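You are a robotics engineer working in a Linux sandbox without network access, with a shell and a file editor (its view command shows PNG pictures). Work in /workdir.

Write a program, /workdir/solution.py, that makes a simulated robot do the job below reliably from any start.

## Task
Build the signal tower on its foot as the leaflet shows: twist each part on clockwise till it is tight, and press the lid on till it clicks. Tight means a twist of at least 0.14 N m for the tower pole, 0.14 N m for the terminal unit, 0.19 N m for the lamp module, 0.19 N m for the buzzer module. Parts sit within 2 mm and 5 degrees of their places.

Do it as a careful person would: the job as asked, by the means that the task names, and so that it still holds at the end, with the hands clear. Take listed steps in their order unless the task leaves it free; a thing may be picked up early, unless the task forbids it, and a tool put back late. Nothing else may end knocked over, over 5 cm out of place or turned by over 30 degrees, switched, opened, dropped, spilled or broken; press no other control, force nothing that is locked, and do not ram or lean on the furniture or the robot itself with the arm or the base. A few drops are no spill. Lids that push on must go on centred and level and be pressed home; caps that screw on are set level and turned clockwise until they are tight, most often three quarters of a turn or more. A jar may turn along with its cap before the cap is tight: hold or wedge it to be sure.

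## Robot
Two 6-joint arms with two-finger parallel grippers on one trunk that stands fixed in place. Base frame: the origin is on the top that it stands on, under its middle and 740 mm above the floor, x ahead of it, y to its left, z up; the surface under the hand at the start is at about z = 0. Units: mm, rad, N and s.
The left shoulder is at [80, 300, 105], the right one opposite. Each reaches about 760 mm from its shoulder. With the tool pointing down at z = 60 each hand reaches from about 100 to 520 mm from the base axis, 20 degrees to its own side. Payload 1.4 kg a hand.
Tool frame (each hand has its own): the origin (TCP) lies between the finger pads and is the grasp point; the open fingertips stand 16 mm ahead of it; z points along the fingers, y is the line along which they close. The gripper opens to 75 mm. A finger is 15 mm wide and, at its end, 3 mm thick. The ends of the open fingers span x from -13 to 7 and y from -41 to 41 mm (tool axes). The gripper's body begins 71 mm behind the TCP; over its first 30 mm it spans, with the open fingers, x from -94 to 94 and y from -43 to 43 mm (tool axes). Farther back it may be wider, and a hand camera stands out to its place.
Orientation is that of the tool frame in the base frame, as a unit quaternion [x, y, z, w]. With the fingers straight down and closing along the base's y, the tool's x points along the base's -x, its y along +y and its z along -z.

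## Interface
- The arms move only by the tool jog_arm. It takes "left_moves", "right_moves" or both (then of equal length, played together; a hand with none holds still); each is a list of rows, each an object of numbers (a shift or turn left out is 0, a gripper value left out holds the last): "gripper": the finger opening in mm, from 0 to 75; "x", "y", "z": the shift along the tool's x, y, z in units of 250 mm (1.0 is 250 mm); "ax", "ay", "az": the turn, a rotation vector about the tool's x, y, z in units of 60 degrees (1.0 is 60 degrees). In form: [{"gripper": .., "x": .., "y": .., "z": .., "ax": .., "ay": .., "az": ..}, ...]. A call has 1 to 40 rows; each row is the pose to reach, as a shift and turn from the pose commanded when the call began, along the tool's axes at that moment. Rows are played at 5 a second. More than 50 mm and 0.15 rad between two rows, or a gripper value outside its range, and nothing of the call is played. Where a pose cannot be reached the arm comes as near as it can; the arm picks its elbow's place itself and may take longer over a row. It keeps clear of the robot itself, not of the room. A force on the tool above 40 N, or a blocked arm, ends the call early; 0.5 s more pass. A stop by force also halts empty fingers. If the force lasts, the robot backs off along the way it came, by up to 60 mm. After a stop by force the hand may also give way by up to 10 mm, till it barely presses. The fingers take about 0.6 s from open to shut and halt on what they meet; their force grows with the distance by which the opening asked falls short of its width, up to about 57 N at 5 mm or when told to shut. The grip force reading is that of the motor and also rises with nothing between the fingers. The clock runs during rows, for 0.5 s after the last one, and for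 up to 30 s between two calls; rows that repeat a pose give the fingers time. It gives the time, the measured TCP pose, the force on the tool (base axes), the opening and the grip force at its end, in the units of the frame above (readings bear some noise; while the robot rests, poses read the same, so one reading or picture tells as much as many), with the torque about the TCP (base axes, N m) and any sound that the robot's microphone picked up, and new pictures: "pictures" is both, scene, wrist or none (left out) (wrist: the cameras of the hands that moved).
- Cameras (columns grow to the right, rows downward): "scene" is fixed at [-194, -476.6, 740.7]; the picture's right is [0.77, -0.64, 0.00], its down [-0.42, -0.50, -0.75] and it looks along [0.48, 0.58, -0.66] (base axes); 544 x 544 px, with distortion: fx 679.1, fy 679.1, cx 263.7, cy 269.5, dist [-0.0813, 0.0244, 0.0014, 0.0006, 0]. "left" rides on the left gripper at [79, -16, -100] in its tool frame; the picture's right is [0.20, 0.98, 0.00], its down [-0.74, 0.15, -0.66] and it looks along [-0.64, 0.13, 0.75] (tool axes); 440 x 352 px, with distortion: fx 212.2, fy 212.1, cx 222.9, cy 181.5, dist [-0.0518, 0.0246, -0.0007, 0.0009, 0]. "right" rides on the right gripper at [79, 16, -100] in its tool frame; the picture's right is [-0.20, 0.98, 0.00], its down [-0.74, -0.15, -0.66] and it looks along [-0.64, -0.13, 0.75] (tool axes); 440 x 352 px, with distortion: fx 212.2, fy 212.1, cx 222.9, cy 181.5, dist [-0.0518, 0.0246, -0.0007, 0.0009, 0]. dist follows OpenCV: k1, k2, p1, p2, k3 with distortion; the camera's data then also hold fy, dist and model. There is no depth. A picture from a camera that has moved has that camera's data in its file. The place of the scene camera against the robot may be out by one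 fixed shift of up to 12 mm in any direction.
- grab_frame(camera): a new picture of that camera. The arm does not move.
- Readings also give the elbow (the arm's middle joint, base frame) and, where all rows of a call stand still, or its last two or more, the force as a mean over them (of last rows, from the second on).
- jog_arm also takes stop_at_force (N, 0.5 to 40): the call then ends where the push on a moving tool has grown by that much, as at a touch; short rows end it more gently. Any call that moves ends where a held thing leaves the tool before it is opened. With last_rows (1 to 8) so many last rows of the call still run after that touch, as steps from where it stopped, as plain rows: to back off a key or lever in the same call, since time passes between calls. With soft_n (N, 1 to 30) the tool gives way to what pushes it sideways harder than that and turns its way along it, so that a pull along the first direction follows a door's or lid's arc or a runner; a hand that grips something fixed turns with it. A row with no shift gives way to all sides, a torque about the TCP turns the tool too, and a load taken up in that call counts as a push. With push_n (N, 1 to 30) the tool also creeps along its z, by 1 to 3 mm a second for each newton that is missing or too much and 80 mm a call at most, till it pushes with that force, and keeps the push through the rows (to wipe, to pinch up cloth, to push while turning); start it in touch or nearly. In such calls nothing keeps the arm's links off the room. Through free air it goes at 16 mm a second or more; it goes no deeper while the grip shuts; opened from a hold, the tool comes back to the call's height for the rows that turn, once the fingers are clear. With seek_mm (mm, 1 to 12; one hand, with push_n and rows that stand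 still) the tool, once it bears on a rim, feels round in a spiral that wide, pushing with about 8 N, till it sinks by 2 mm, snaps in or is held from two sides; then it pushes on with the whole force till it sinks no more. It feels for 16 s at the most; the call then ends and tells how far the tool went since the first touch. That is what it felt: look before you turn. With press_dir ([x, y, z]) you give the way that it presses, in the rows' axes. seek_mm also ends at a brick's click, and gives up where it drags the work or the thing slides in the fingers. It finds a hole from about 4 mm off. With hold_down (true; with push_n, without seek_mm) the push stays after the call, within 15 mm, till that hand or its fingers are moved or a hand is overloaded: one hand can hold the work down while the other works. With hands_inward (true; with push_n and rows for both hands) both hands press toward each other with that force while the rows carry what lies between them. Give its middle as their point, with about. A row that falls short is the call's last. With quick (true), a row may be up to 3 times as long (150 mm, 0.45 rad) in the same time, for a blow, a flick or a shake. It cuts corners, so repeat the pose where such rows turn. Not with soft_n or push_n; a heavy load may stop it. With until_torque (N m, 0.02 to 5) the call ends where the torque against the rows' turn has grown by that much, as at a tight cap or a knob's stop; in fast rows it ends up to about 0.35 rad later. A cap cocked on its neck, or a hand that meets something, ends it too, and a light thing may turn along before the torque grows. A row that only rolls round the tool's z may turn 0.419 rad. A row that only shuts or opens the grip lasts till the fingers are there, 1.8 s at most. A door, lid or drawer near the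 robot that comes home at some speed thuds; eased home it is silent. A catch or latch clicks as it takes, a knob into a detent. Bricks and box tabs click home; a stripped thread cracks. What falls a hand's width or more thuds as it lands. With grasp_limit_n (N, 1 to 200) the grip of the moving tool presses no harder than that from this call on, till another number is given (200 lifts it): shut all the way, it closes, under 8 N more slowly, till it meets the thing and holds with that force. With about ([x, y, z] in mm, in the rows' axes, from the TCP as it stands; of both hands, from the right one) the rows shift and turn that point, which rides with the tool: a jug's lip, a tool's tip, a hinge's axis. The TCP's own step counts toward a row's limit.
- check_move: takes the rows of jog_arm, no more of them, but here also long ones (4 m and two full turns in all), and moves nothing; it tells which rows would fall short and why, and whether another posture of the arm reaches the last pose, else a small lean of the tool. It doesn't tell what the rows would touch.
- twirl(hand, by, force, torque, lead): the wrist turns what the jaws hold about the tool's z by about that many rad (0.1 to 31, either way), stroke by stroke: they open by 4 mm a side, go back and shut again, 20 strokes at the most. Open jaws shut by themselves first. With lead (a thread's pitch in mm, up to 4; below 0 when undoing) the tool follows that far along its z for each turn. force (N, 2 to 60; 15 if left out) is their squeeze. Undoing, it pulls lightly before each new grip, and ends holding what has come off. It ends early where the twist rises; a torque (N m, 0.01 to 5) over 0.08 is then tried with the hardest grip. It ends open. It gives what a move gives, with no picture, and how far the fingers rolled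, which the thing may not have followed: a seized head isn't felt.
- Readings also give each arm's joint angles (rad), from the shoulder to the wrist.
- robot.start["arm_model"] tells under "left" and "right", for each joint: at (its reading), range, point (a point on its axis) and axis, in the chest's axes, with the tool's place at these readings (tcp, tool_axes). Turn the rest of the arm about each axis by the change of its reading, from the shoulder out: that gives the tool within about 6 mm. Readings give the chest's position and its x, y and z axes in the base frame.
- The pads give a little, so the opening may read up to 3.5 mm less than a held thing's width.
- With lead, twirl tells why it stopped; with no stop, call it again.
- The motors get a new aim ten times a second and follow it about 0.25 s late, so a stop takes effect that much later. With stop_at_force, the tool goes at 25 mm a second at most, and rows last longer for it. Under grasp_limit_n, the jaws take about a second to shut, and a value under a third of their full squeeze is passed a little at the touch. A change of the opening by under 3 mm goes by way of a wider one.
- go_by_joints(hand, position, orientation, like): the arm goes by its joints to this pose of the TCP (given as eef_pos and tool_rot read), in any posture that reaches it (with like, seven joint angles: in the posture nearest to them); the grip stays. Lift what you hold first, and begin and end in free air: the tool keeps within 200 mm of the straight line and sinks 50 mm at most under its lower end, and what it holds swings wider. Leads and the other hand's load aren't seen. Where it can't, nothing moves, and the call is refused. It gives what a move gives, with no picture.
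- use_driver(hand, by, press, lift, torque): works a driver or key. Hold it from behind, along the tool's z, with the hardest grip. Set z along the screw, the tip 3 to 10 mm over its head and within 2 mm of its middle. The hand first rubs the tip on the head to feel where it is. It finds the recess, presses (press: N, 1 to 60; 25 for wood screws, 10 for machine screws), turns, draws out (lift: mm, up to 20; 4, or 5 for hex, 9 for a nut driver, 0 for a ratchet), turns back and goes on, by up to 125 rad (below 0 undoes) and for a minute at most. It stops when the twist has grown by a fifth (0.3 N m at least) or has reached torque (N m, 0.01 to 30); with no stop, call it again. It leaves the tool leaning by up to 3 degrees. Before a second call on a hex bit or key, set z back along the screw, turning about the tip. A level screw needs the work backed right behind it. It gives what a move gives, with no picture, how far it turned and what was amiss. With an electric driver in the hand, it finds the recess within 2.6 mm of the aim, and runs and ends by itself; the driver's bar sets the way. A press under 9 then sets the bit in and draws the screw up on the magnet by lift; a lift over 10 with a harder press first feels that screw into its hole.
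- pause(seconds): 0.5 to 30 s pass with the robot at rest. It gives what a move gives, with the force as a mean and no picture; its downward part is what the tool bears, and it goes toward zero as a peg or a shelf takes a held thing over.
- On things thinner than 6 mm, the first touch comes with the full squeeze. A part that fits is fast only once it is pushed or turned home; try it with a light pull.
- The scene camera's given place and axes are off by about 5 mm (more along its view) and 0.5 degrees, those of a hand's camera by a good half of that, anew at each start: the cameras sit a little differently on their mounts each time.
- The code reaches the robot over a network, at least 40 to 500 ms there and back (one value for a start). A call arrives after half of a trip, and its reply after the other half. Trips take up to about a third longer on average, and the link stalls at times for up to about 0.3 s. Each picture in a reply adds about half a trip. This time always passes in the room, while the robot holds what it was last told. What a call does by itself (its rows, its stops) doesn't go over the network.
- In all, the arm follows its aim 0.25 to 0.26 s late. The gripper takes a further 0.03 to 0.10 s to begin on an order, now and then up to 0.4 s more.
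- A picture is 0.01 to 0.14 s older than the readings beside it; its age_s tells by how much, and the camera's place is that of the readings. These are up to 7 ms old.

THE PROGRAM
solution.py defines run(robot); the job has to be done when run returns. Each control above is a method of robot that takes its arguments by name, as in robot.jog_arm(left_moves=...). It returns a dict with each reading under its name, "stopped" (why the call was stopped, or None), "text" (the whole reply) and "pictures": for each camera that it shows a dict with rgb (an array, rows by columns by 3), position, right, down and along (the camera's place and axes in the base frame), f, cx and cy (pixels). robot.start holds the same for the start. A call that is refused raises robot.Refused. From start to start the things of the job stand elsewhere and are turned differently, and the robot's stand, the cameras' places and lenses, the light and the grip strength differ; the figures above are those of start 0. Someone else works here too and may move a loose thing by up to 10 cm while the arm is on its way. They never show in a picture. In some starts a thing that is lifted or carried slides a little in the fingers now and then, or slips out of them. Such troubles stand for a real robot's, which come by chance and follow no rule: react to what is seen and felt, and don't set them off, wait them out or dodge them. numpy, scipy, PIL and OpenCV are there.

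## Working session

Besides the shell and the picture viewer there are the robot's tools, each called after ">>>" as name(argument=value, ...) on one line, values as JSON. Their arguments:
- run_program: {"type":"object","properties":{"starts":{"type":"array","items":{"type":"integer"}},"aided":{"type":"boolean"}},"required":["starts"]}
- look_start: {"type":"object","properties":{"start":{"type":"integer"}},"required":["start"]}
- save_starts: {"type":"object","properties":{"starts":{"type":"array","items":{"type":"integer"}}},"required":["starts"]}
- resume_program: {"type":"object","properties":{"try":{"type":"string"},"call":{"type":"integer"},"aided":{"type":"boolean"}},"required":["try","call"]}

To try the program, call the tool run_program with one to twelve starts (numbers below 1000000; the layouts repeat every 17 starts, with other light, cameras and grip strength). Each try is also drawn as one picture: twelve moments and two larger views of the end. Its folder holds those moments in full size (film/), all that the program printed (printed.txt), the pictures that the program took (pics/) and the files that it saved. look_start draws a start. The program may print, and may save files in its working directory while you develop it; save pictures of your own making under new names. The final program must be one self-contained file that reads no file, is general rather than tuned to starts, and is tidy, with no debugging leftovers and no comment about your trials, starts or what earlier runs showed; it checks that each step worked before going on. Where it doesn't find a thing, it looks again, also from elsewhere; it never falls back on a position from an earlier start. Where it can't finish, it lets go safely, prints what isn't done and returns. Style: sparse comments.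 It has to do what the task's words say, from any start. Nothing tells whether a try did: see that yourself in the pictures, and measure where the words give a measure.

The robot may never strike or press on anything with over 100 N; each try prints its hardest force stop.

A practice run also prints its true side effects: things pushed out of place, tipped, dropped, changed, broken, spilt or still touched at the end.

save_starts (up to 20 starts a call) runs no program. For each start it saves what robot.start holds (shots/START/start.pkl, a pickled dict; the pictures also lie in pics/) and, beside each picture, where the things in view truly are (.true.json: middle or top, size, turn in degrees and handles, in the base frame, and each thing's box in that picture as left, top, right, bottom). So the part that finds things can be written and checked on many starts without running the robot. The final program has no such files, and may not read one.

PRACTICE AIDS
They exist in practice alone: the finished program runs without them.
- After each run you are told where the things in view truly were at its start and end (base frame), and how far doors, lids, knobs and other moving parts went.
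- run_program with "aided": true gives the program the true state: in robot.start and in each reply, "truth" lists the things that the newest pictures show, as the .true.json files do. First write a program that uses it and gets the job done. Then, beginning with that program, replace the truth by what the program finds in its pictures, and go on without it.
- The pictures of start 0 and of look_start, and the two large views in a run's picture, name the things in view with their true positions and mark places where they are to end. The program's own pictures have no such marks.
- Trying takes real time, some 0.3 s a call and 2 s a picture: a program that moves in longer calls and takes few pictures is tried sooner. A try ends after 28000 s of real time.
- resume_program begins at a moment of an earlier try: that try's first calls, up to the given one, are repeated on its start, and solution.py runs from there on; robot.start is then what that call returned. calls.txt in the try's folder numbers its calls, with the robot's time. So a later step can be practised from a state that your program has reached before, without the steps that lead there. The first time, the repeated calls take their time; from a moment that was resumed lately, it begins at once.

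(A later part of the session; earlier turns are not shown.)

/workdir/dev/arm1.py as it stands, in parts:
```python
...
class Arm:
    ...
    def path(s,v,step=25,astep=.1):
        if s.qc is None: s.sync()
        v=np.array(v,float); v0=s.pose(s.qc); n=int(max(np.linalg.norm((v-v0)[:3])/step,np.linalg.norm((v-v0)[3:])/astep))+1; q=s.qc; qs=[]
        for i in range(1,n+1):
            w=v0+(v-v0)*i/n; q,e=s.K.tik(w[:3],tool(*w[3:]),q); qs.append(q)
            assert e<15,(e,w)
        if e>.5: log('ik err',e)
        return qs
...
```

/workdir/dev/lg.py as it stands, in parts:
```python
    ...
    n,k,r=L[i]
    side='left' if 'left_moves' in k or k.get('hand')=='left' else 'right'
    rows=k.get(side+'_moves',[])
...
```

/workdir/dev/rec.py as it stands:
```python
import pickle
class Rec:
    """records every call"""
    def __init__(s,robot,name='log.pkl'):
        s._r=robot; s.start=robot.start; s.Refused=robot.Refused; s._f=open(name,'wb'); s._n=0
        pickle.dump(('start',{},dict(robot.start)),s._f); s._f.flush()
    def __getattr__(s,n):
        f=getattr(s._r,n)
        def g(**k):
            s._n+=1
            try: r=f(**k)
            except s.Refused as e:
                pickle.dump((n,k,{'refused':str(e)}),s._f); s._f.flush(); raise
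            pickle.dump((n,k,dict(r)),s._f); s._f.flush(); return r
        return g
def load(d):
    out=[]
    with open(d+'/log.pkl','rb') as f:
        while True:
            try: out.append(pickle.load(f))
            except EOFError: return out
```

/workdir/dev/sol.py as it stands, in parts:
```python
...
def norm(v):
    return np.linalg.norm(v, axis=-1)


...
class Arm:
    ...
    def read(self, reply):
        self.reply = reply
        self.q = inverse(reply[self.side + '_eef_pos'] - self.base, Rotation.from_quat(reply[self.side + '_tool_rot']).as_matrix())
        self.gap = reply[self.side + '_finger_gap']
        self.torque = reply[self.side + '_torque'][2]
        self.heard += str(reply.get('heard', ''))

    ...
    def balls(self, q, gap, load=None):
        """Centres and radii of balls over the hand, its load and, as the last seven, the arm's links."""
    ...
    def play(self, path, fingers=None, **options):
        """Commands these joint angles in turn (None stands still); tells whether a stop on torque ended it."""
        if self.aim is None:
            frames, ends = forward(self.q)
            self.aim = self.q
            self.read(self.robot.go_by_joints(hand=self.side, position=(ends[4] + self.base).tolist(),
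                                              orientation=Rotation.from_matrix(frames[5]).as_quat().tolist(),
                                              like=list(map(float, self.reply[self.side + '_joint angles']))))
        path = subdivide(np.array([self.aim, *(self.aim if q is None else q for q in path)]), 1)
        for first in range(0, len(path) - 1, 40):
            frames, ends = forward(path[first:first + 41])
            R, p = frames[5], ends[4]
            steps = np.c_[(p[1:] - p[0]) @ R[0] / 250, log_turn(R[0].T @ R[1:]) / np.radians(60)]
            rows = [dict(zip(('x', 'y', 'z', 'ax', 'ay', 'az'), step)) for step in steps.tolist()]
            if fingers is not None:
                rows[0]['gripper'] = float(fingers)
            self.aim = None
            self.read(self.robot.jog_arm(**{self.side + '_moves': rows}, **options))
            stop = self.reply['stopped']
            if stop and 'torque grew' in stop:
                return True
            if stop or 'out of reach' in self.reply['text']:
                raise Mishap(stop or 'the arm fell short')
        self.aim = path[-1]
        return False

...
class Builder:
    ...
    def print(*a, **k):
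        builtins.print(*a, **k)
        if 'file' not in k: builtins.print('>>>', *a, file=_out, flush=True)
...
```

View /workdir/dev/v.png

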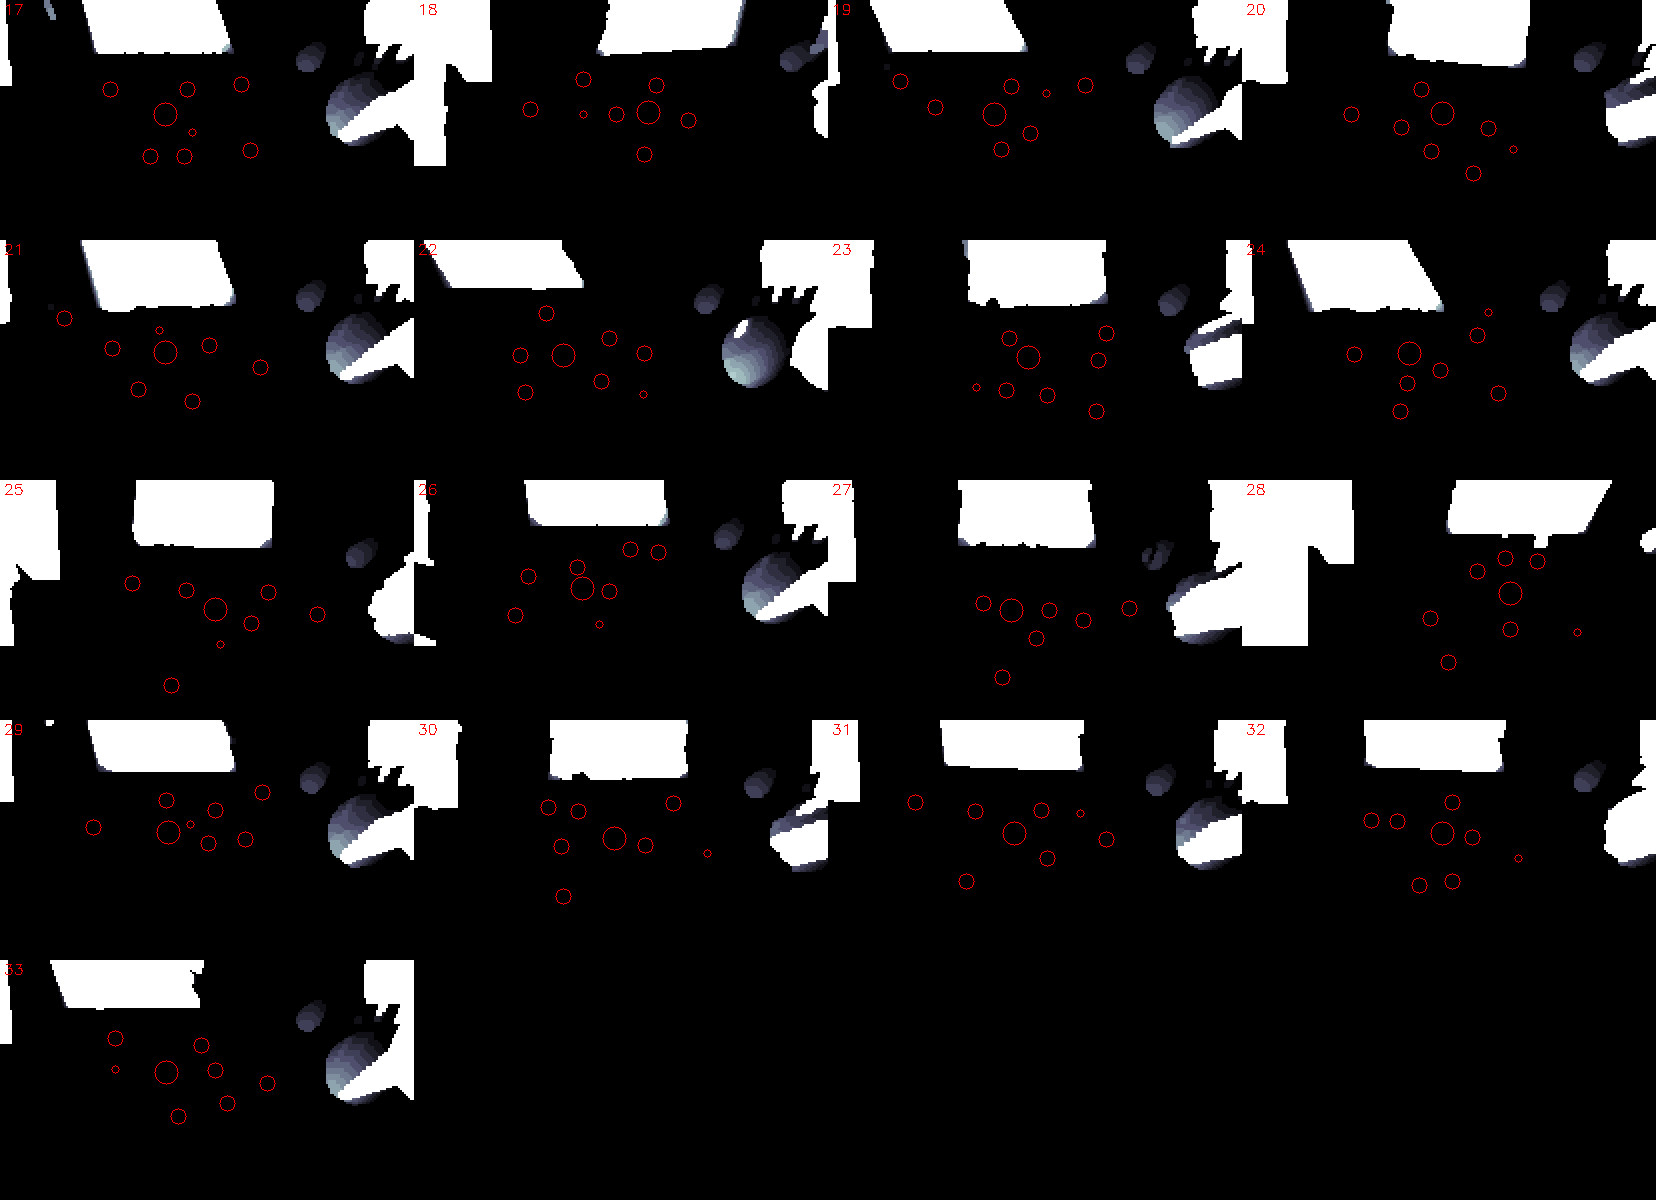

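>>> run_program(starts=[6,7,8,9,10,11,12,13,14,15,16,1], aided=true)

```text
start 6: the program ran to its end; ended at 598 s after 295 calls; force stops 0; side effects: none; picture: runs/030_start6/film.png
truly, at the start (base frame, mm): tower pole middle [210.0, 176.0, 30.0], turned 45.0 degrees; terminal unit middle [187.0, -38.0, 21.0], turned -28.0 degrees; lamp module middle [289.0, -190.0, 21.0], turned -85.0 degrees; lamp module middle [355.0, 76.0, 21.0], turned -76.0 degrees; lamp module middle [138.0, -184.0, 21.0], turned 28.0 degrees; buzzer module middle [201.0, 85.0, 21.0], turned 19.0 degrees; tower lid middle [370.0, -215.0, 8.0], turned -98.0 degrees; small maze ring middle [456.0, -411.0, 9.0], turned -30.0 degrees; ring binder middle [530.0, 520.0, 159.0], turned -90.0 degrees; clear cover middle [295.0, -530.0, 22.0], turned -70.0 degrees; cover rest middle [295.0, -530.0, 6.0], turned -90.0 degrees; brass nut middle [445.0, -550.0, 8.0], turned -90.0 degrees; leaflet middle [539.0, -9.0, 133.0], turned -89.0 degrees
truly, at the end (base frame, mm): lamp module middle [138.0, -184.0, 21.0], turned 28.0 degrees; buzzer module middle [201.0, 85.0, 21.0], turned 19.0 degrees; tower lid middle [370.0, -215.0, 8.0], turned -98.0 degrees; clear cover middle [295.0, -530.0, 22.0], turned -70.0 degrees; cover rest middle [295.0, -530.0, 6.0], turned -90.0 degrees; small maze ring middle [456.0, -411.0, 9.0], turned -30.0 degrees; brass nut middle [445.0, -550.0, 8.0], turned -90.0 degrees; leaflet middle [539.0, -9.0, 133.0], turned -89.0 degrees
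red lamp: the arm fell short
red lamp: the arm fell short
red lamp: the arm fell short
red lamp: the arm fell short
red lamp: the arm fell short
Done: 4

start 7: the program ran to its end; ended at 1018 s after 442 calls; force stops 0; side effects: none; picture: runs/030_start7/film.png
truly, at the start (base frame, mm): tower pole middle [420.0, -118.0, 30.0], turned 174.0 degrees; terminal unit middle [127.0, 148.0, 21.0], turned -41.0 degrees; lamp module middle [353.0, -83.0, 21.0], turned 7.0 degrees; lamp module middle [297.0, 283.0, 21.0], turned 129.0 degrees; lamp module middle [178.0, -146.0, 21.0], turned 45.0 degrees; buzzer module middle [249.0, 28.0, 21.0], turned 67.0 degrees; tower lid middle [210.0, 126.0, 8.0], turned 88.0 degrees; small maze ring middle [456.0, -311.0, 9.0], turned -30.0 degrees; leaflet middle [510.0, 206.0, 133.0], turned -90.0 degrees; brass nut middle [445.0, -450.0, 8.0], turned -90.0 degrees; clear cover middle [295.0, -430.0, 22.0], turned -70.0 degrees; cover rest middle [295.0, -430.0, 6.0], turned -90.0 degrees; ring binder middle [530.0, 620.0, 159.0], turned -90.0 degrees; leaflet middle [591.0, -680.0, 133.0], turned -90.0 degrees
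truly, at the end (base frame, mm): tower pole middle [300.0, 120.0, 44.0], turned -70.0 degrees; terminal unit middle [300.0, 120.0, 85.0], turned 54.0 degrees; lamp module middle [300.0, 120.0, 122.0], turned 24.0 degrees; lamp module middle [300.0, 120.0, 158.0], turned 67.0 degrees; lamp module middle [300.0, 120.0, 194.0], turned 54.0 degrees; buzzer module middle [300.0, 120.0, 230.0], turned 0.0 degrees; tower lid middle [300.0, 120.0, 254.0], turned 77.0 degrees; clear cover middle [295.0, -430.0, 22.0], turned -70.0 degrees; cover rest middle [295.0, -430.0, 6.0], turned -90.0 degrees; small maze ring middle [456.0, -311.0, 9.0], turned -30.0 degrees; brass nut middle [445.0, -450.0, 8.0], turned -90.0 degrees; leaflet middle [510.0, 206.0, 133.0], turned -90.0 degrees; ring binder middle [530.0, 620.0, 159.0], turned -90.0 degrees
pole: it is not where it was
pole: it is not where it was
pole: it is not where it was
pole: it is not where it was
lid: the arm fell short
lid: the arm fell short
Done: 7

start 8: the program ran to its end; ended at 299 s after 141 calls; force stops 0; side effects: tw terminal is still touched; picture: runs/030_start8/film.png
truly, at the start (base frame, mm): tower pole middle [146.0, -43.0, 30.0], turned -86.0 degrees; terminal unit middle [330.0, 218.0, 21.0], turned 45.0 degrees; lamp module middle [235.0, -336.0, 21.0], turned -1.0 degrees; lamp module middle [307.0, 57.0, 21.0], turned -26.0 degrees; lamp module middle [302.0, -188.0, 21.0], turned -13.0 degrees; ring binder middle [480.0, 470.0, 159.0], turned -90.0 degrees; small maze ring middle [406.0, -461.0, 9.0], turned -30.0 degrees; leaflet middle [522.0, 1.0, 133.0], turned -91.0 degrees; clear cover middle [245.0, -580.0, 22.0], turned -70.0 degrees; cover rest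 middle [245.0, -580.0, 6.0], turned -90.0 degrees
truly, at the end (base frame, mm): terminal unit middle [108.0, 277.0, 448.0], turned 37.0 degrees; lamp module middle [235.0, -336.0, 21.0], turned -1.0 degrees; lamp module middle [307.0, 57.0, 21.0], turned -26.0 degrees; lamp module middle [302.0, -188.0, 21.0], turned -13.0 degrees; tower lid middle [207.0, -137.0, 8.0], turned 108.0 degrees; clear cover middle [245.0, -580.0, 22.0], turned -70.0 degrees; cover rest middle [245.0, -580.0, 6.0], turned -90.0 degrees; small maze ring middle [406.0, -461.0, 9.0], turned -30.0 degrees
terminal unit: stopped in row 26 (left hand): the arm was blocked (forearm on something outside); the commanded pose is now the measured one
terminal unit: stopped in row 4 (left hand): the arm was blocked (forearm on something outside); the commanded pose is now the measured one
terminal unit: stopped in row 4 (left hand): the arm was blocked (forearm on something outside); the commanded pose is now the measured one
terminal unit: stopped in row 4 (left hand): the arm was blocked (forearm on something outside); the commanded pose is now the measured one
terminal unit: stopped in row 3 (left hand): the arm was blocked (forearm on something outside); the commanded pose is now the measured one
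Done: 1

start 9: the program ran to its end; ended at 547 s after 277 calls; force stops 0; side effects: none; picture: runs/030_start9/film.png
truly, at the start (base frame, mm): tower pole middle [194.0, 66.0, 30.0], turned 78.0 degrees; terminal unit middle [332.0, 281.0, 21.0], turned 12.0 degrees; lamp module middle [361.0, 134.0, 21.0], turned 136.0 degrees; lamp module middle [292.0, 39.0, 21.0], turned -173.0 degrees; lamp module middle [417.0, -21.0, 21.0], turned 50.0 degrees; buzzer module middle [216.0, 319.0, 21.0], turned -18.0 degrees; tower lid middle [412.0, -106.0, 8.0], turned 68.0 degrees; small maze ring middle [456.0, -311.0, 9.0], turned -30.0 degrees; brass nut middle [445.0, -450.0, 8.0], turned -90.0 degrees; clear cover middle [295.0, -430.0, 22.0], turned -70.0 degrees; cover rest middle [295.0, -430.0, 6.0], turned -90.0 degrees; leaflet middle [575.0, 70.0, 133.0], turned -88.0 degrees; ring binder middle [530.0, 620.0, 159.0], turned -90.0 degrees; leaflet middle [591.0, -680.0, 133.0], turned -90.0 degrees
truly, at the end (base frame, mm): tower pole middle [300.0, 120.0, 44.0], turned -168.0 degrees; terminal unit middle [300.0, 120.0, 85.0], turned 64.0 degrees; lamp module middle [300.0, 120.0, 122.0], turned 8.0 degrees; lamp module middle [260.0, -22.0, 21.0], turned -174.0 degrees; lamp module middle [417.0, -21.0, 21.0], turned 50.0 degrees; buzzer module middle [216.0, 319.0, 21.0], turned -18.0 degrees; tower lid middle [412.0, -106.0, 8.0], turned 68.0 degrees; clear cover middle [295.0, -430.0, 22.0], turned -70.0 degrees; cover rest middle [295.0, -430.0, 6.0], turned -90.0 degrees; small maze ring middle [456.0, -311.0, 9.0], turned -30.0 degrees; brass nut middle [445.0, -450.0, 8.0], turned -90.0 degrees; ring binder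 middle [530.0, 620.0, 159.0], turned -90.0 degrees
green lamp: it is not where it was
amber lamp: the arm fell short
amber lamp: the arm fell short
amber lamp: the arm fell short
amber lamp: the arm fell short
amber lamp: the arm fell short
Done: 3

start 10: the program ran to its end; ended at 98 s after 53 calls; force stops 0; side effects: none; picture: runs/030_start10/film.png
truly, at the start (base frame, mm): tower pole middle [394.0, 7.0, 30.0], turned 96.0 degrees; terminal unit middle [50.0, 99.0, 21.0], turned 82.0 degrees; lamp module middle [249.0, -44.0, 21.0], turned 174.0 degrees; lamp module middle [166.0, -3.0, 21.0], turned 13.0 degrees; lamp module middle [220.0, -145.0, 21.0], turned 150.0 degrees; buzzer module middle [270.0, 153.0, 21.0], turned 157.0 degrees; tower lid middle [255.0, -282.0, 8.0], turned -173.0 degrees; small maze ring middle [406.0, -361.0, 9.0], turned -30.0 degrees; brass nut middle [395.0, -500.0, 8.0], turned -90.0 degrees; clear cover middle [245.0, -480.0, 22.0], turned -70.0 degrees; cover rest middle [245.0, -480.0, 6.0], turned -90.0 degrees; ring binder middle [480.0, 570.0, 159.0], turned -90.0 degrees; leaflet middle [525.0, 19.0, 133.0], turned -91.0 degrees
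truly, at the end (base frame, mm): tower pole middle [394.0, 7.0, 30.0], turned 96.0 degrees; terminal unit middle [50.0, 99.0, 21.0], turned 82.0 degrees; lamp module middle [249.0, -44.0, 21.0], turned 174.0 degrees; lamp module middle [166.0, -3.0, 21.0], turned 13.0 degrees; lamp module middle [220.0, -145.0, 21.0], turned 150.0 degrees; buzzer module middle [270.0, 153.0, 21.0], turned 157.0 degrees; tower lid middle [255.0, -282.0, 8.0], turned -173.0 degrees; clear cover middle [245.0, -480.0, 22.0], turned -70.0 degrees; cover rest middle [245.0, -480.0, 6.0], turned -90.0 degrees; small maze ring middle [406.0, -361.0, 9.0], turned -30.0 degrees; brass nut middle [395.0, -500.0, 8.0], turned -90.0 degrees; ring binder middle [480.0, 570.0, 159.0], turned -90.0 degrees
pole: no hand can take it there
pole: the arm fell short
pole: the arm fell short
pole: the arm fell short
pole: the arm fell short
Done: 0

start 11: the program ran to its end; ended at 715 s after 340 calls; force stops 0; side effects: none; picture: runs/030_start11/film.png
truly, at the start (base frame, mm): tower pole middle [185.0, -382.0, 30.0], turned -65.0 degrees; terminal unit middle [96.0, 3.0, 21.0], turned -155.0 degrees; lamp module middle [366.0, -81.0, 21.0], turned -137.0 degrees; lamp module middle [227.0, 58.0, 21.0], turned -22.0 degrees; lamp module middle [397.0, -261.0, 21.0], turned 137.0 degrees; buzzer module middle [195.0, -182.0, 21.0], turned 137.0 degrees; tower lid middle [407.0, -166.0, 8.0], turned -67.0 degrees; leaflet middle [567.0, -199.0, 133.0], turned -90.0 degrees; ring binder middle [530.0, 320.0, 159.0], turned -90.0 degrees; small maze ring middle [456.0, -611.0, 9.0], turned -30.0 degrees
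truly, at the end (base frame, mm): tower pole middle [300.0, -180.0, 44.0], turned 155.0 degrees; terminal unit middle [300.0, -180.0, 85.0], turned 20.0 degrees; lamp module middle [300.0, -180.0, 122.0], turned -172.0 degrees; lamp module middle [300.0, -180.0, 158.0], turned -93.0 degrees; lamp module middle [300.0, -180.0, 194.0], turned 125.0 degrees; buzzer module middle [300.0, -180.0, 230.0], turned 124.0 degrees; tower lid middle [300.0, -180.0, 254.0], turned 19.0 degrees; ring binder middle [530.0, 320.0, 159.0], turned -90.0 degrees; leaflet middle [567.0, -199.0, 133.0], turned -90.0 degrees; small maze ring middle [456.0, -611.0, 9.0], turned -30.0 degrees; clear cover middle [295.0, -730.0, 22.0], turned -70.0 degrees; cover rest middle [295.0, -730.0, 6.0], turned -90.0 degrees
buzzer: the arm fell short
buzzer: the arm fell short
buzzer: the arm fell short
buzzer: the arm fell short
Done: 7

start 12: the program ran to its end; ended at 756 s after 374 calls; force stops 0; side effects: none; picture: runs/030_start12/film.png
truly, at the start (base frame, mm): tower pole middle [326.0, 55.0, 30.0], turned 169.0 degrees; terminal unit middle [269.0, 1.0, 21.0], turned -92.0 degrees; lamp module middle [422.0, -160.0, 21.0], turned -55.0 degrees; lamp module middle [314.0, 345.0, 21.0], turned -124.0 degrees; lamp module middle [281.0, -108.0, 21.0], turned -172.0 degrees; buzzer module middle [397.0, 126.0, 21.0], turned 138.0 degrees; tower lid middle [368.0, -19.0, 8.0], turned -24.0 degrees; small maze ring middle [456.0, -311.0, 9.0], turned -30.0 degrees; brass nut middle [445.0, -450.0, 8.0], turned -90.0 degrees; clear cover middle [295.0, -430.0, 22.0], turned -70.0 degrees; cover rest middle [295.0, -430.0, 6.0], turned -90.0 degrees; leaflet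 middle [569.0, 120.0, 133.0], turned -90.0 degrees; ring binder middle [530.0, 620.0, 159.0], turned -90.0 degrees; leaflet middle [591.0, -680.0, 133.0], turned -90.0 degrees
truly, at the end (base frame, mm): tower pole middle [300.0, 120.0, 44.0], turned -91.0 degrees; terminal unit middle [300.0, 120.0, 85.0], turned 57.0 degrees; lamp module middle [300.0, 120.0, 122.0], turned -47.0 degrees; lamp module middle [300.0, 120.0, 158.0], turned 158.0 degrees; lamp module middle [300.0, 120.0, 194.0], turned 179.0 degrees; buzzer module middle [300.0, 120.0, 230.0], turned 130.0 degrees; tower lid middle [300.0, 120.0, 254.0], turned -8.0 degrees; clear cover middle [295.0, -430.0, 22.0], turned -70.0 degrees; cover rest middle [295.0, -430.0, 6.0], turned -90.0 degrees; small maze ring middle [456.0, -311.0, 9.0], turned -30.0 degrees; brass nut middle [445.0, -450.0, 8.0], turned -90.0 degrees; ring binder middle [530.0, 620.0, 159.0], turned -90.0 degrees; leaflet middle [569.0, 120.0, 133.0], turned -90.0 degrees
Done: 7

start 13: the program ran to its end; ended at 1007 s after 523 calls; force stops 0; side effects: none; picture: runs/030_start13/film.png
truly, at the start (base frame, mm): tower pole middle [256.0, -258.0, 30.0], turned 128.0 degrees; terminal unit middle [393.0, 217.0, 21.0], turned 178.0 degrees; lamp module middle [381.0, 127.0, 21.0], turned 115.0 degrees; lamp module middle [127.0, 171.0, 21.0], turned 93.0 degrees; lamp module middle [278.0, -73.0, 21.0], turned 179.0 degrees; buzzer module middle [276.0, 176.0, 21.0], turned -126.0 degrees; tower lid middle [405.0, -157.0, 8.0], turned 73.0 degrees; small maze ring middle [456.0, -411.0, 9.0], turned -30.0 degrees; ring binder middle [530.0, 520.0, 159.0], turned -90.0 degrees; clear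 cover middle [295.0, -530.0, 22.0], turned -70.0 degrees; cover rest middle [295.0, -530.0, 6.0], turned -90.0 degrees; brass nut middle [445.0, -550.0, 8.0], turned -90.0 degrees; leaflet middle [564.0, 7.0, 133.0], turned -88.0 degrees
truly, at the end (base frame, mm): tower pole middle [300.0, 20.0, 44.0], turned -45.0 degrees; terminal unit middle [300.0, 20.0, 85.0], turned -22.0 degrees; lamp module middle [300.0, 20.0, 122.0], turned 107.0 degrees; lamp module middle [300.0, 20.0, 158.0], turned 41.0 degrees; lamp module middle [300.0, 20.0, 194.0], turned 154.0 degrees; buzzer module middle [300.0, 20.0, 230.0], turned -166.0 degrees; tower lid middle [300.0, 20.0, 254.0], turned 102.0 degrees; clear cover middle [295.0, -530.0, 22.0], turned -70.0 degrees; cover rest middle [295.0, -530.0, 6.0], turned -90.0 degrees; small maze ring middle [456.0, -411.0, 9.0], turned -30.0 degrees; brass nut middle [445.0, -550.0, 8.0], turned -90.0 degrees; ring binder middle [530.0, 520.0, 159.0], turned -90.0 degrees
terminal unit: it does not go on
terminal unit: the arm fell short
amber lamp: the arm fell short
Done: 7

start 14: the program ran to its end; ended at 853 s after 476 calls; force stops 0; side effects: none; picture: runs/030_start14/film.png
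truly, at the start (base frame, mm): tower pole middle [363.0, -127.0, 30.0], turned -150.0 degrees; terminal unit middle [390.0, 366.0, 21.0], turned -40.0 degrees; lamp module middle [228.0, -30.0, 21.0], turned 115.0 degrees; lamp module middle [154.0, 209.0, 21.0], turned -171.0 degrees; lamp module middle [287.0, -205.0, 21.0], turned -155.0 degrees; buzzer module middle [366.0, 186.0, 21.0], turned 161.0 degrees; tower lid middle [370.0, -10.0, 8.0], turned 137.0 degrees; small maze ring middle [456.0, -361.0, 9.0], turned -30.0 degrees; clear cover middle [295.0, -480.0, 22.0], turned -70.0 degrees; brass nut middle [445.0, -500.0, 8.0], turned -90.0 degrees; cover rest middle [295.0, -480.0, 6.0], turned -90.0 degrees; leaflet middle [581.0, 68.0, 133.0], turned -91.0 degrees; ring binder middle [530.0, 570.0, 159.0], turned -90.0 degrees
truly, at the end (base frame, mm): tower pole middle [300.0, 70.0, 44.0], turned -35.0 degrees; terminal unit middle [300.0, 70.0, 85.0], turned -11.0 degrees; lamp module middle [300.0, 70.0, 122.0], turned 87.0 degrees; lamp module middle [300.0, 70.0, 158.0], turned 85.0 degrees; lamp module middle [300.0, 70.0, 194.0], turned -144.0 degrees; buzzer module middle [300.0, 70.0, 230.0], turned 98.0 degrees; tower lid middle [300.0, 70.0, 254.0], turned 152.0 degrees; clear cover middle [295.0, -480.0, 22.0], turned -70.0 degrees; cover rest middle [295.0, -480.0, 6.0], turned -90.0 degrees; small maze ring middle [456.0, -361.0, 9.0], turned -30.0 degrees; brass nut middle [445.0, -500.0, 8.0], turned -90.0 degrees; ring binder middle [530.0, 570.0, 159.0], turned -90.0 degrees
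amber lamp: the arm fell short
amber lamp: the arm fell short
Done: 7

start 15: the program ran to its end; ended at 886 s after 452 calls; force stops 0; side effects: none; picture: runs/030_start15/film.png
truly, at the start (base frame, mm): tower pole middle [225.0, -207.0, 30.0], turned 63.0 degrees; terminal unit middle [391.0, -9.0, 21.0], turned -109.0 degrees; lamp module middle [288.0, -70.0, 21.0], turned -156.0 degrees; lamp module middle [335.0, 154.0, 21.0], turned 4.0 degrees; lamp module middle [145.0, 91.0, 21.0], turned 12.0 degrees; buzzer module middle [156.0, -10.0, 21.0], turned -73.0 degrees; tower lid middle [338.0, 231.0, 8.0], turned -1.0 degrees; small maze ring middle [456.0, -411.0, 9.0], turned -30.0 degrees; ring binder middle [530.0, 520.0, 159.0], turned -90.0 degrees; clear cover middle [295.0, -530.0, 22.0], turned -70.0 degrees; cover rest middle [295.0, -530.0, 6.0], turned -90.0 degrees; brass nut middle [445.0, -550.0, 8.0], turned -90.0 degrees; leaflet middle [576.0, 35.0, 133.0], turned -92.0 degrees
truly, at the end (base frame, mm): tower pole middle [300.0, 20.0, 44.0], turned -134.0 degrees; terminal unit middle [300.0, 20.0, 85.0], turned -76.0 degrees; lamp module middle [300.0, 20.0, 122.0], turned 175.0 degrees; lamp module middle [300.0, 20.0, 158.0], turned -30.0 degrees; lamp module middle [300.0, 20.0, 194.0], turned -44.0 degrees; buzzer module middle [300.0, 20.0, 230.0], turned -141.0 degrees; tower lid middle [300.0, 20.0, 254.0], turned -37.0 degrees; clear cover middle [295.0, -530.0, 22.0], turned -70.0 degrees; cover rest middle [295.0, -530.0, 6.0], turned -90.0 degrees; small maze ring middle [456.0, -411.0, 9.0], turned -30.0 degrees; brass nut middle [445.0, -550.0, 8.0], turned -90.0 degrees; ring binder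 middle [530.0, 520.0, 159.0], turned -90.0 degrees
terminal unit: it does not go on
buzzer: it has been moved
Done: 7

start 16: the program ran to its end; ended at 815 s after 397 calls; force stops 0; side effects: tw buzzer is still touched; picture: runs/030_start16/film.png
truly, at the start (base frame, mm): tower pole middle [309.0, 271.0, 30.0], turned -173.0 degrees; terminal unit middle [404.0, 271.0, 21.0], turned 64.0 degrees; lamp module middle [208.0, -62.0, 21.0], turned 54.0 degrees; lamp module middle [169.0, 83.0, 21.0], turned -54.0 degrees; lamp module middle [265.0, -182.0, 21.0], turned -160.0 degrees; buzzer module middle [382.0, 13.0, 21.0], turned -17.0 degrees; tower lid middle [306.0, -26.0, 8.0], turned -171.0 degrees; small maze ring middle [456.0, -311.0, 9.0], turned -30.0 degrees; leaflet middle [578.0, 209.0, 133.0], turned -91.0 degrees; brass nut middle [445.0, -450.0, 8.0], turned -90.0 degrees; clear cover middle [295.0, -430.0, 22.0], turned -70.0 degrees; cover rest middle [295.0, -430.0, 6.0], turned -90.0 degrees; ring binder middle [530.0, 620.0, 159.0], turned -90.0 degrees; leaflet middle [591.0, -680.0, 133.0], turned -90.0 degrees
truly, at the end (base frame, mm): tower pole middle [300.0, 120.0, 44.0], turned -84.0 degrees; terminal unit middle [300.0, 120.0, 85.0], turned 113.0 degrees; lamp module middle [300.0, 120.0, 122.0], turned 22.0 degrees; lamp module middle [300.0, 120.0, 158.0], turned -98.0 degrees; lamp module middle [300.0, 120.0, 194.0], turned -162.0 degrees; buzzer module middle [151.0, 95.0, 67.0], turned -90.0 degrees; tower lid middle [306.0, -26.0, 8.0], turned -171.0 degrees; clear cover middle [295.0, -430.0, 22.0], turned -70.0 degrees; cover rest middle [295.0, -430.0, 6.0], turned -90.0 degrees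; brass nut middle [445.0, -450.0, 8.0], turned -90.0 degrees; leaflet middle [578.0, 209.0, 133.0], turned -91.0 degrees
amber lamp: the arm fell short
amber lamp: the arm fell short
amber lamp: the arm fell short
buzzer: it does not go on
buzzer: the arm fell short
buzzer: the arm fell short
buzzer: the arm fell short
buzzer: the arm fell short
Done: 5

start 1: the program ran to its end; ended at 832 s after 405 calls; force stops 0; side effects: tw buzzer is still touched; picture: runs/030_start1/film.png
truly, at the start (base frame, mm): tower pole middle [295.0, 113.0, 30.0], turned 90.0 degrees; terminal unit middle [399.0, 113.0, 21.0], turned -137.0 degrees; lamp module middle [381.0, -103.0, 21.0], turned 7.0 degrees; lamp module middle [307.0, 273.0, 21.0], turned -107.0 degrees; lamp module middle [176.0, -68.0, 21.0], turned 80.0 degrees; tower lid middle [278.0, -200.0, 8.0], turned 53.0 degrees; ring binder middle [530.0, 420.0, 159.0], turned -90.0 degrees; leaflet middle [569.0, -128.0, 133.0], turned -86.0 degrees; small maze ring middle [456.0, -511.0, 9.0], turned -30.0 degrees; clear cover middle [295.0, -630.0, 22.0], turned -70.0 degrees
truly, at the end (base frame, mm): tower pole middle [300.0, -80.0, 44.0], turned -172.0 degrees; terminal unit middle [300.0, -80.0, 85.0], turned -56.0 degrees; lamp module middle [300.0, -80.0, 122.0], turned 58.0 degrees; lamp module middle [300.0, -80.0, 158.0], turned 168.0 degrees; lamp module middle [300.0, -80.0, 194.0], turned 24.0 degrees; buzzer module middle [171.0, 88.0, 64.0], turned -50.0 degrees; tower lid middle [278.0, -200.0, 8.0], turned 53.0 degrees; clear cover middle [295.0, -630.0, 22.0], turned -70.0 degrees; cover rest middle [295.0, -630.0, 6.0], turned -90.0 degrees; small maze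 ring middle [456.0, -511.0, 9.0], turned -30.0 degrees; leaflet middle [569.0, -128.0, 133.0], turned -86.0 degrees
terminal unit: stopped in row 6 (right hand): the held thing left the tool; the commanded pose is now the measured one
amber lamp: the arm fell short
buzzer: the arm fell short
buzzer: the arm fell short
buzzer: the arm fell short
buzzer: the arm fell short
buzzer: the arm fell short
Done: 5
```

```bash
cd /workdir && cat > dev/t3.py <<'E'
import sys,glob,re,pickle; sys.path.insert(0,'/workdir/dev')
from sol import *; from rec import load
out=[]; good=[]
for d in sorted(glob.glob('/workdir/runs/030*')+glob.glob('/workdir/runs/028*')):
    L=load(d); last=None
    for i,(n,k,r) in enumerate(L):
        if n!='jog_arm' or 'text' not in r: continue
        side='left' if 'left_moves' in k else 'right'
        q=np.array(r[side+'_joint angles'])
        if 'out of reach' in r['text']:
            l=[l for l in r['text'].splitlines() if 'reach' in l][0]
            l=l[l.index('can:')+5:]
            if last!=l[-60:-30]: print(d[-7:],i,side[0],len(k[side+'_moves']),np.round(r[side+'_eef_pos']),q,l[:95])
            last=l[-60:-30]
E
python3 dev/t3.py | cut -c1-190
```

```text
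_start2 281 l 4 [193. 104.  64.] [ 1.03 -0.73  0.    2.7   0.36  1.69  0.1 ] row 2 (row 2: the arm would meet the robot's body; short by 16.0 mm and 0.0 rad)
_start2 450 l 17 [ 372. -140.   69.] [ 0.84  1.04  0.    0.53  1.48  0.98 -2.03] row 9 (row 9: joint 4, 6 at its end (1 is at the shoulder); short by 10.0 mm and 0.035 rad)
_start2 452 l 4 [ 376. -127.   74.] [ 0.82  1.04  0.    0.51  1.53  0.98 -2.05] row 2 (row 2: joint 4, 6 at its end (1 is at the shoulder); short by 8.0 mm and 0.0 rad)
_start4 430 l 4 [304. 132. 160.] [0.96 0.14 0.   1.67 1.52 2.49 1.75] row 3 (row 3: joint 4 at its end (1 is at the shoulder); short by 6.0 mm and 0.0 rad)
_start1 299 l 36 [228. 277. 478.] [ 0.9  -0.75  0.    1.37  1.02  2.43  0.31] row 15 (row 15: the arm can't take that pose from this posture; short by 7.0 mm and 0.017 rad)
_start1 393 l 5 [174.  97.  58.] [ 1.06 -0.72  0.    2.71  0.37  1.57  0.03] row 2 (row 2: the arm would meet the robot's body; short by 17.0 mm and 0.0 rad)
_start1 397 l 4 [175.  93.  58.] [ 1.06 -0.69  0.    2.69  0.36  1.58  0.04] row 1 (row 1: the arm would meet the robot's body; short by 13.0 mm and 0.017 rad)
start10 41 l 4 [190. 344. 162.] [-0.34 -0.35  0.    1.96  1.51  1.56  0.  ] row 1 (row 1: joint 4 at its end (1 is at the shoulder); short by 3.0 mm and 0.0 rad)
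start10 45 l 4 [188. 344. 164.] [-0.34 -0.35  0.    1.96  1.52  1.56  0.  ] row 1 (row 1: joint 4 at its end (1 is at the shoulder); short by 11.0 mm and 0.0 rad)
start11 259 r 4 [ 190. -180.   49.] [ 1.07 -0.74  0.    2.66  0.76  2.09  0.75] row 3 (row 3: the arm would meet the robot's body; short by 20.0 mm and 0.0 rad)
start13 201 r 40 [ 176. -182.  473.] [ 0.1  -0.7   0.    1.27  1.26  0.67 -1.13] row 23 (row 23: joint 4 at its end (1 is at the shoulder); short by 8.0 mm and 0.017 rad)
start13 360 r 4 [108. 187.  87.] [ 1.46  0.34  0.    1.73  0.29  1.5  -0.06] row 2 (row 2: the arm would meet the robot's body; short by 15.0 mm and 0.0 rad)
start14 321 r 4 [145. 220.  81.] [ 1.31  0.44  0.    1.7   0.12  1.18 -0.3 ] row 3 (row 3: the arm would meet the robot's body; short by 24.0 mm and 0.0 rad)
start14 328 r 4 [140. 217.  86.] [ 1.32  0.43  0.    1.7   0.14  1.18 -0.29] row 2 (row 2: the arm would meet the robot's body; short by 9.0 mm and 0.0 rad)
start16 225 l 4 [168.  90.  44.] [ 1.09 -0.56  0.    2.65  0.39  1.58  0.05] row 3 (row 3: the arm would meet the robot's body; short by 21.0 mm and 0.0 rad)
start16 234 l 2 [168.  91.  24.] [ 1.09 -0.39  0.    2.59  0.42  1.57  0.06] row 1 (row 1: the arm would meet the robot's body; short by 6.0 mm and 0.0 rad)
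start16 241 l 4 [168.  93.  41.] [ 1.09 -0.56  0.    2.65  0.4   1.58  0.05] row 3 (row 3: the arm would meet the robot's body; short by 19.0 mm and 0.0 rad)
start16 382 l 4 [154.  94.  56.] [ 1.15 -0.73  0.    2.7   0.41  1.61  0.11] row 1 (row 1: the arm would meet the robot's body; short by 11.0 mm and 0.017 rad)
start16 392 l 5 [155.  94.  58.] [ 1.09 -0.74  0.    2.71  0.41  1.5  -0.01] row 1 (row 1: the arm would meet the robot's body; short by 5.0 mm and 0.0 rad)
start16 397 l 5 [155.  91.  60.] [ 1.1  -0.75  0.    2.71  0.39  1.51 -0.01] row 1 (row 1: the arm would meet the robot's body; short by 7.0 mm and 0.017 rad)
_start6 267 l 4 [ 122. -194.   83.] [ 1.41  0.31  0.    1.89  0.03  1.44 -0.09] row 2 (row 2: the arm would meet the robot's body; short by 10.0 mm and 0.017 rad)
_start6 274 l 4 [ 121. -196.   84.] [ 1.44  0.31  0.    1.88  0.03  1.53 -0.  ] row 2 (row 2: the arm would meet the robot's body; short by 10.0 mm and 0.0 rad)
_start7 401 l 4 [201. 126.  69.] [ 1.02 -0.83  0.    2.73  0.43  1.82  0.29] row 2 (row 2: the arm would meet the robot's body; short by 16.0 mm and 0.017 rad)
_start7 407 l 4 [199. 124.  68.] [ 1.1  -0.78  0.    2.71  0.44  1.94  0.43] row 2 (row 2: the arm would meet the robot's body; short by 15.0 mm and 0.0 rad)
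_start9 261 l 32 [175. 351. 148.] [-0.33 -0.33  0.    2.02  1.51  1.65  0.03] row 31 (row 31: joint 4 at its end (1 is at the shoulder); short by 7.0 mm and 0.035 rad)
_start9 265 l 4 [173. 351. 148.] [-0.33 -0.33  0.    2.02  1.52  1.65  0.02] row 1 (row 1: joint 4 at its end (1 is at the shoulder); short by 12.0 mm and 0.0 rad)
```

```bash
cd /workdir && cat > dev/t3.py <<'E'
import sys,glob,re,pickle; sys.path.insert(0,'/workdir/dev')
from sol import *; from rec import load
class Fake:
    class Refused(Exception): pass
np.set_printoptions(precision=2,suppress=True)
for d in sorted(glob.glob('/workdir/runs/030*')+glob.glob('/workdir/runs/028*')):
    L=load(d); f=Fake(); f.start=L[0][2]; A={s:Arm(f,s) for s in ('left','right')}; n_=0
    for i,(n,k,r) in enumerate(L):
        if n!='jog_arm' or 'text' not in r: continue
        side='left' if 'left_moves' in k else 'right'
        if "robot's body" in r['text'] and n_<2:
            n_+=1
            a=A[side]; o=A['left' if side=='right' else 'right']; a.read(r); o.read(r)
            c,rad=a.balls(a.q,a.gap); co,ro=o.balls(o.q,75)
            def best(dd): j=np.argmin(dd); return f'{dd[j]:4.0f} b{j:<2d} z{c[j,2]:4.0f}'
            own=norm((c-a.base)[:,:2])-rad; own[-2:]=999
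            oth=norm((c-o.base)[:,:2])-rad
            D=cdist(c,co)-rad[:,None]-ro; j=np.unravel_index(D.argmin(),D.shape)
            print(d[-7:],i,side[0],a.q,'| own',best(own),'| other base',best(oth),'| mid',best(norm(c[:,:2])-rad),'| arm',round(D.min()),j[0],j[1])
print(L[0][2]['arm_model']['left']['range'])
E
python3 dev/t3.py | cut -c1-190; cat > solution.py <<'E'
def run(robot):
    r=robot.check_move(left_moves=[{'x':x/250,'z':.2} for x in range(0,400,40)])
    print({k:v for k,v in r.items() if k!='pictures'})
    r=robot.check_move(left_moves=[{'x':.1,'z':.2}])
    print({k:v for k,v in r.items() if k!='pictures'})
E
```

```text
_start2 281 l [-1.04 -0.73  2.7   0.36 -0.12 -0.1 ] | own   -8 b26 z 312 | other base  365 b13 z 172 | mid  153 b10 z 107 | arm 337 13 29
_start1 393 l [-1.05 -0.72  2.71  0.37 -0.   -0.03] | own  -11 b26 z 312 | other base  362 b13 z 167 | mid  147 b11 z 121 | arm 335 13 29
_start1 397 l [-1.06 -0.68  2.69  0.36 -0.   -0.03] | own  -18 b26 z 315 | other base  358 b13 z 166 | mid  146 b11 z 120 | arm 331 13 29
start11 259 r [ 1.07 -0.74  2.66  0.76  0.52  0.75] | own   -6 b26 z 317 | other base  403 b23 z 236 | mid  160 b23 z 236 | arm 361 23 29
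start11 266 r [ 1.06 -0.75  2.67  0.75  0.52  0.74] | own   -6 b27 z 293 | other base  406 b23 z 236 | mid  163 b23 z 236 | arm 364 23 29
start13 360 r [ 1.46  0.34  1.73  0.29 -0.07 -0.06] | own  146 b25 z 382 | other base   76 b6  z 191 | mid   59 b27 z 320 | arm 66 6 29
start14 321 r [ 1.31  0.44  1.7   0.12 -0.39 -0.3 ] | own  172 b25 z 367 | other base   82 b6  z 188 | mid  101 b26 z 332 | arm 52 13 9
start14 328 r [ 1.32  0.43  1.7   0.14 -0.39 -0.29] | own  169 b25 z 370 | other base   81 b6  z 193 | mid   99 b26 z 336 | arm 54 13 10
start16 225 l [-1.1  -0.56  2.65  0.39 -0.01 -0.05] | own  -26 b26 z 324 | other base  337 b13 z 149 | mid  128 b11 z 106 | arm 317 13 29
start16 234 l [-1.08 -0.39  2.59  0.42 -0.   -0.06] | own  -30 b25 z 368 | other base  328 b13 z 123 | mid  130 b11 z  85 | arm 313 13 2
_start6 267 l [-1.41  0.31  1.89  0.03  0.13  0.08] | own  140 b25 z 376 | other base   88 b13 z 190 | mid   72 b24 z 263 | arm 78 13 29
_start6 274 l [-1.43  0.31  1.88  0.03  0.04  0.  ] | own  141 b25 z 376 | other base   82 b13 z 191 | mid   65 b24 z 264 | arm 74 13 29
_start7 401 l [-1.02 -0.83  2.73  0.43 -0.25 -0.29] | own  -20 b27 z 283 | other base  392 b12 z 161 | mid  168 b10 z 113 | arm 360 13 3
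_start7 407 l [-1.1  -0.78  2.71  0.44 -0.37 -0.43] | own  -12 b27 z 286 | other base  388 b11 z 131 | mid  156 b23 z 259 | arm 357 13 3
[[-2.58309, 3.01942], [-1.53589, 2.05949], [0.0, 0.0], [0.03491, 3.05433], [-1.53589, 1.53589], [0.03491, 3.10669], [-2.05949, 2.05949]]
```

>>> run_program(starts=[0], aided=true)

```text
start 0: the program ran to its end; ended at 0 s after 2 calls; force stops 0; side effects: none; picture: runs/031_start0/film.png
truly, at the start (base frame, mm): tower pole middle [246.0, 40.0, 30.0], turned 21.0 degrees; terminal unit middle [174.0, 167.0, 21.0], turned 10.0 degrees; lamp module middle [388.0, -105.0, 21.0], turned -7.0 degrees; lamp module middle [374.0, 284.0, 21.0], turned -103.0 degrees; lamp module middle [191.0, -132.0, 21.0], turned 40.0 degrees; buzzer module middle [374.0, 54.0, 21.0], turned -136.0 degrees; tower lid middle [173.0, 64.0, 8.0], turned 167.0 degrees; small maze ring middle [456.0, -311.0, 9.0], turned -30.0 degrees; brass nut middle [445.0, -450.0, 8.0], turned -90.0 degrees; clear cover middle [295.0, -430.0, 22.0], turned -70.0 degrees; cover rest middle [295.0, -430.0, 6.0], turned -90.0 degrees; leaflet middle [569.0, 120.0, 133.0], turned -90.0 degrees; ring binder middle [530.0, 620.0, 159.0], turned -90.0 degrees; leaflet middle [591.0, -680.0, 133.0], turned -90.0 degrees
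truly, at the end (base frame, mm): tower pole middle [246.0, 40.0, 30.0], turned 21.0 degrees; terminal unit middle [174.0, 167.0, 21.0], turned 10.0 degrees; lamp module middle [388.0, -105.0, 21.0], turned -7.0 degrees; lamp module middle [374.0, 284.0, 21.0], turned -103.0 degrees; lamp module middle [191.0, -132.0, 21.0], turned 40.0 degrees; buzzer module middle [374.0, 54.0, 21.0], turned -136.0 degrees; tower lid middle [173.0, 64.0, 8.0], turned 167.0 degrees; small maze ring middle [456.0, -311.0, 9.0], turned -30.0 degrees; brass nut middle [445.0, -450.0, 8.0], turned -90.0 degrees; clear cover middle [295.0, -430.0, 22.0], turned -70.0 degrees; cover rest middle [295.0, -430.0, 6.0], turned -90.0 degrees; leaflet middle [569.0, 120.0, 133.0], turned -90.0 degrees; ring binder middle [530.0, 620.0, 159.0], turned -90.0 degrees; leaflet middle [591.0, -680.0, 133.0], turned -90.0 degrees
 12.0], 'yaw': -90.0, 'tilt': 0, 'foot_top_z': [0.0, 12.0]}, {'name': 'leaflet', 'centre': [569.0, 120.0, 133.0], 'size': [420.0, 193.0, 265.0], 'yaw': -90.0, 'tilt': 0, 'foot_top_z': [0.0, 265.0]}, {'name': 'ring binder', 'centre': [530.0, 620.0, 159.0], 'size': [78.0, 285.0, 318.0], 'yaw': -90.0, 'tilt': 0, 'foot_top_z': [0.0, 318.0]}, {'name': 'leaflet', 'centre': [591.0, -680.0, 133.0], 'size': [420.0, 193.0, 265.0], 'yaw': -90.0, 'tilt': 0, 'foot_top_z': [0.0, 265.0]}]}
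{'stopped': None, 'text': 'every row is in reach', 'every row is in reach': '', 'truth': [{'name': 'tower pole', 'centre': [246.0, 40.0, 30.0], 'size': [25.0, 25.0, 59.0], 'yaw': 21.0, 'tilt': 0, 'foot_top_z': [0.0, 59.0]}, {'name': 'terminal unit', 'centre': [174.0, 167.0, 21.0], 'size': [50.0, 50.0, 42.0], 'yaw': 10.0, 'tilt': 0, 'foot_top_z': [0.0, 42.0]}, {'name': 'lamp module', 'centre': [388.0, -105.0, 21.0], 'size': [50.0, 50.0, 42.0], 'yaw': -7.0, 'tilt': 0, 'foot_top_z': [0.0, 42.0]}, {'name': 'lamp module', 'centre': [374.0, 284.0, 21.0], 'size': [50.0, 50.0, 42.0], 'yaw': -103.0, 'tilt': 0, 'foot_top_z': [0.0, 42.0]}, {'name': 'lamp module', 'centre': [191.0, -132.0, 21.0], 'size': [50.0, 50.0, 42.0], 'yaw': 40.0, 'tilt': 0, 'foot_top_z': [0.0, 42.0]}, {'name': 'buzzer module', 'centre': [374.0, 54.0, 21.0], 'size': [50.0, 50.0, 42.0], 'yaw': -136.0, 'tilt': 0, 'foot_top_z': [0.0, 42.0]}, {'name': 'tower lid', 'centre': [173.0, 64.0, 8.0], 'size': [50.0, 50.0, 16.0], 'yaw': 167.0, 'tilt': 0, 'foot_top_z': [0.0, 17.0]}, {'name': 'small maze ring', 'centre': [456.0, -311.0, 9.0], 'size': [76.0, 74.0, 18.0], 'yaw': -30.0, 'tilt': 0, 'foot_top_z': [0.0, 19.0]}, {'name': 'brass nut', 'centre': [445.0, -450.0, 8.0], 'size': [20.0, 20.0, 15.0], 'yaw': -90.0, 'tilt': 0, 'foot_top_z': [0.0, 15.0]}, {'name': 'clear cover', 'centre': [295.0, -430.0, 22.0], 'size': [203.0, 203.0, 19.0], 'yaw': -70.0, 'tilt': 0, 'foot_top_z': [12.0, 31.0]}, {'name': 'cover rest', 'centre': [295.0, -430.0, 6.0], 'size': [120.0, 120.0, 12.0], 'yaw': -90.0, 'tilt': 0, 'foot_top_z': [0.0, 12.0]}, {'name': 'leaflet', 'centre': [569.0, 120.0, 133.0], 'size': [420.0, 193.0, 265.0], 'yaw': -90.0, 'tilt': 0, 'foot_top_z': [0.0, 265.0]}, {'name': 'ring binder', 'centre': [530.0, 620.0, 159.0], 'size':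 [78.0, 285.0, 318.0], 'yaw': -90.0, 'tilt': 0, 'foot_top_z': [0.0, 318.0]}, {'name': 'leaflet', 'centre': [591.0, -680.0, 133.0], 'size': [420.0, 193.0, 265.0], 'yaw': -90.0, 'tilt': 0, 'foot_top_z': [0.0, 265.0]}]}
```

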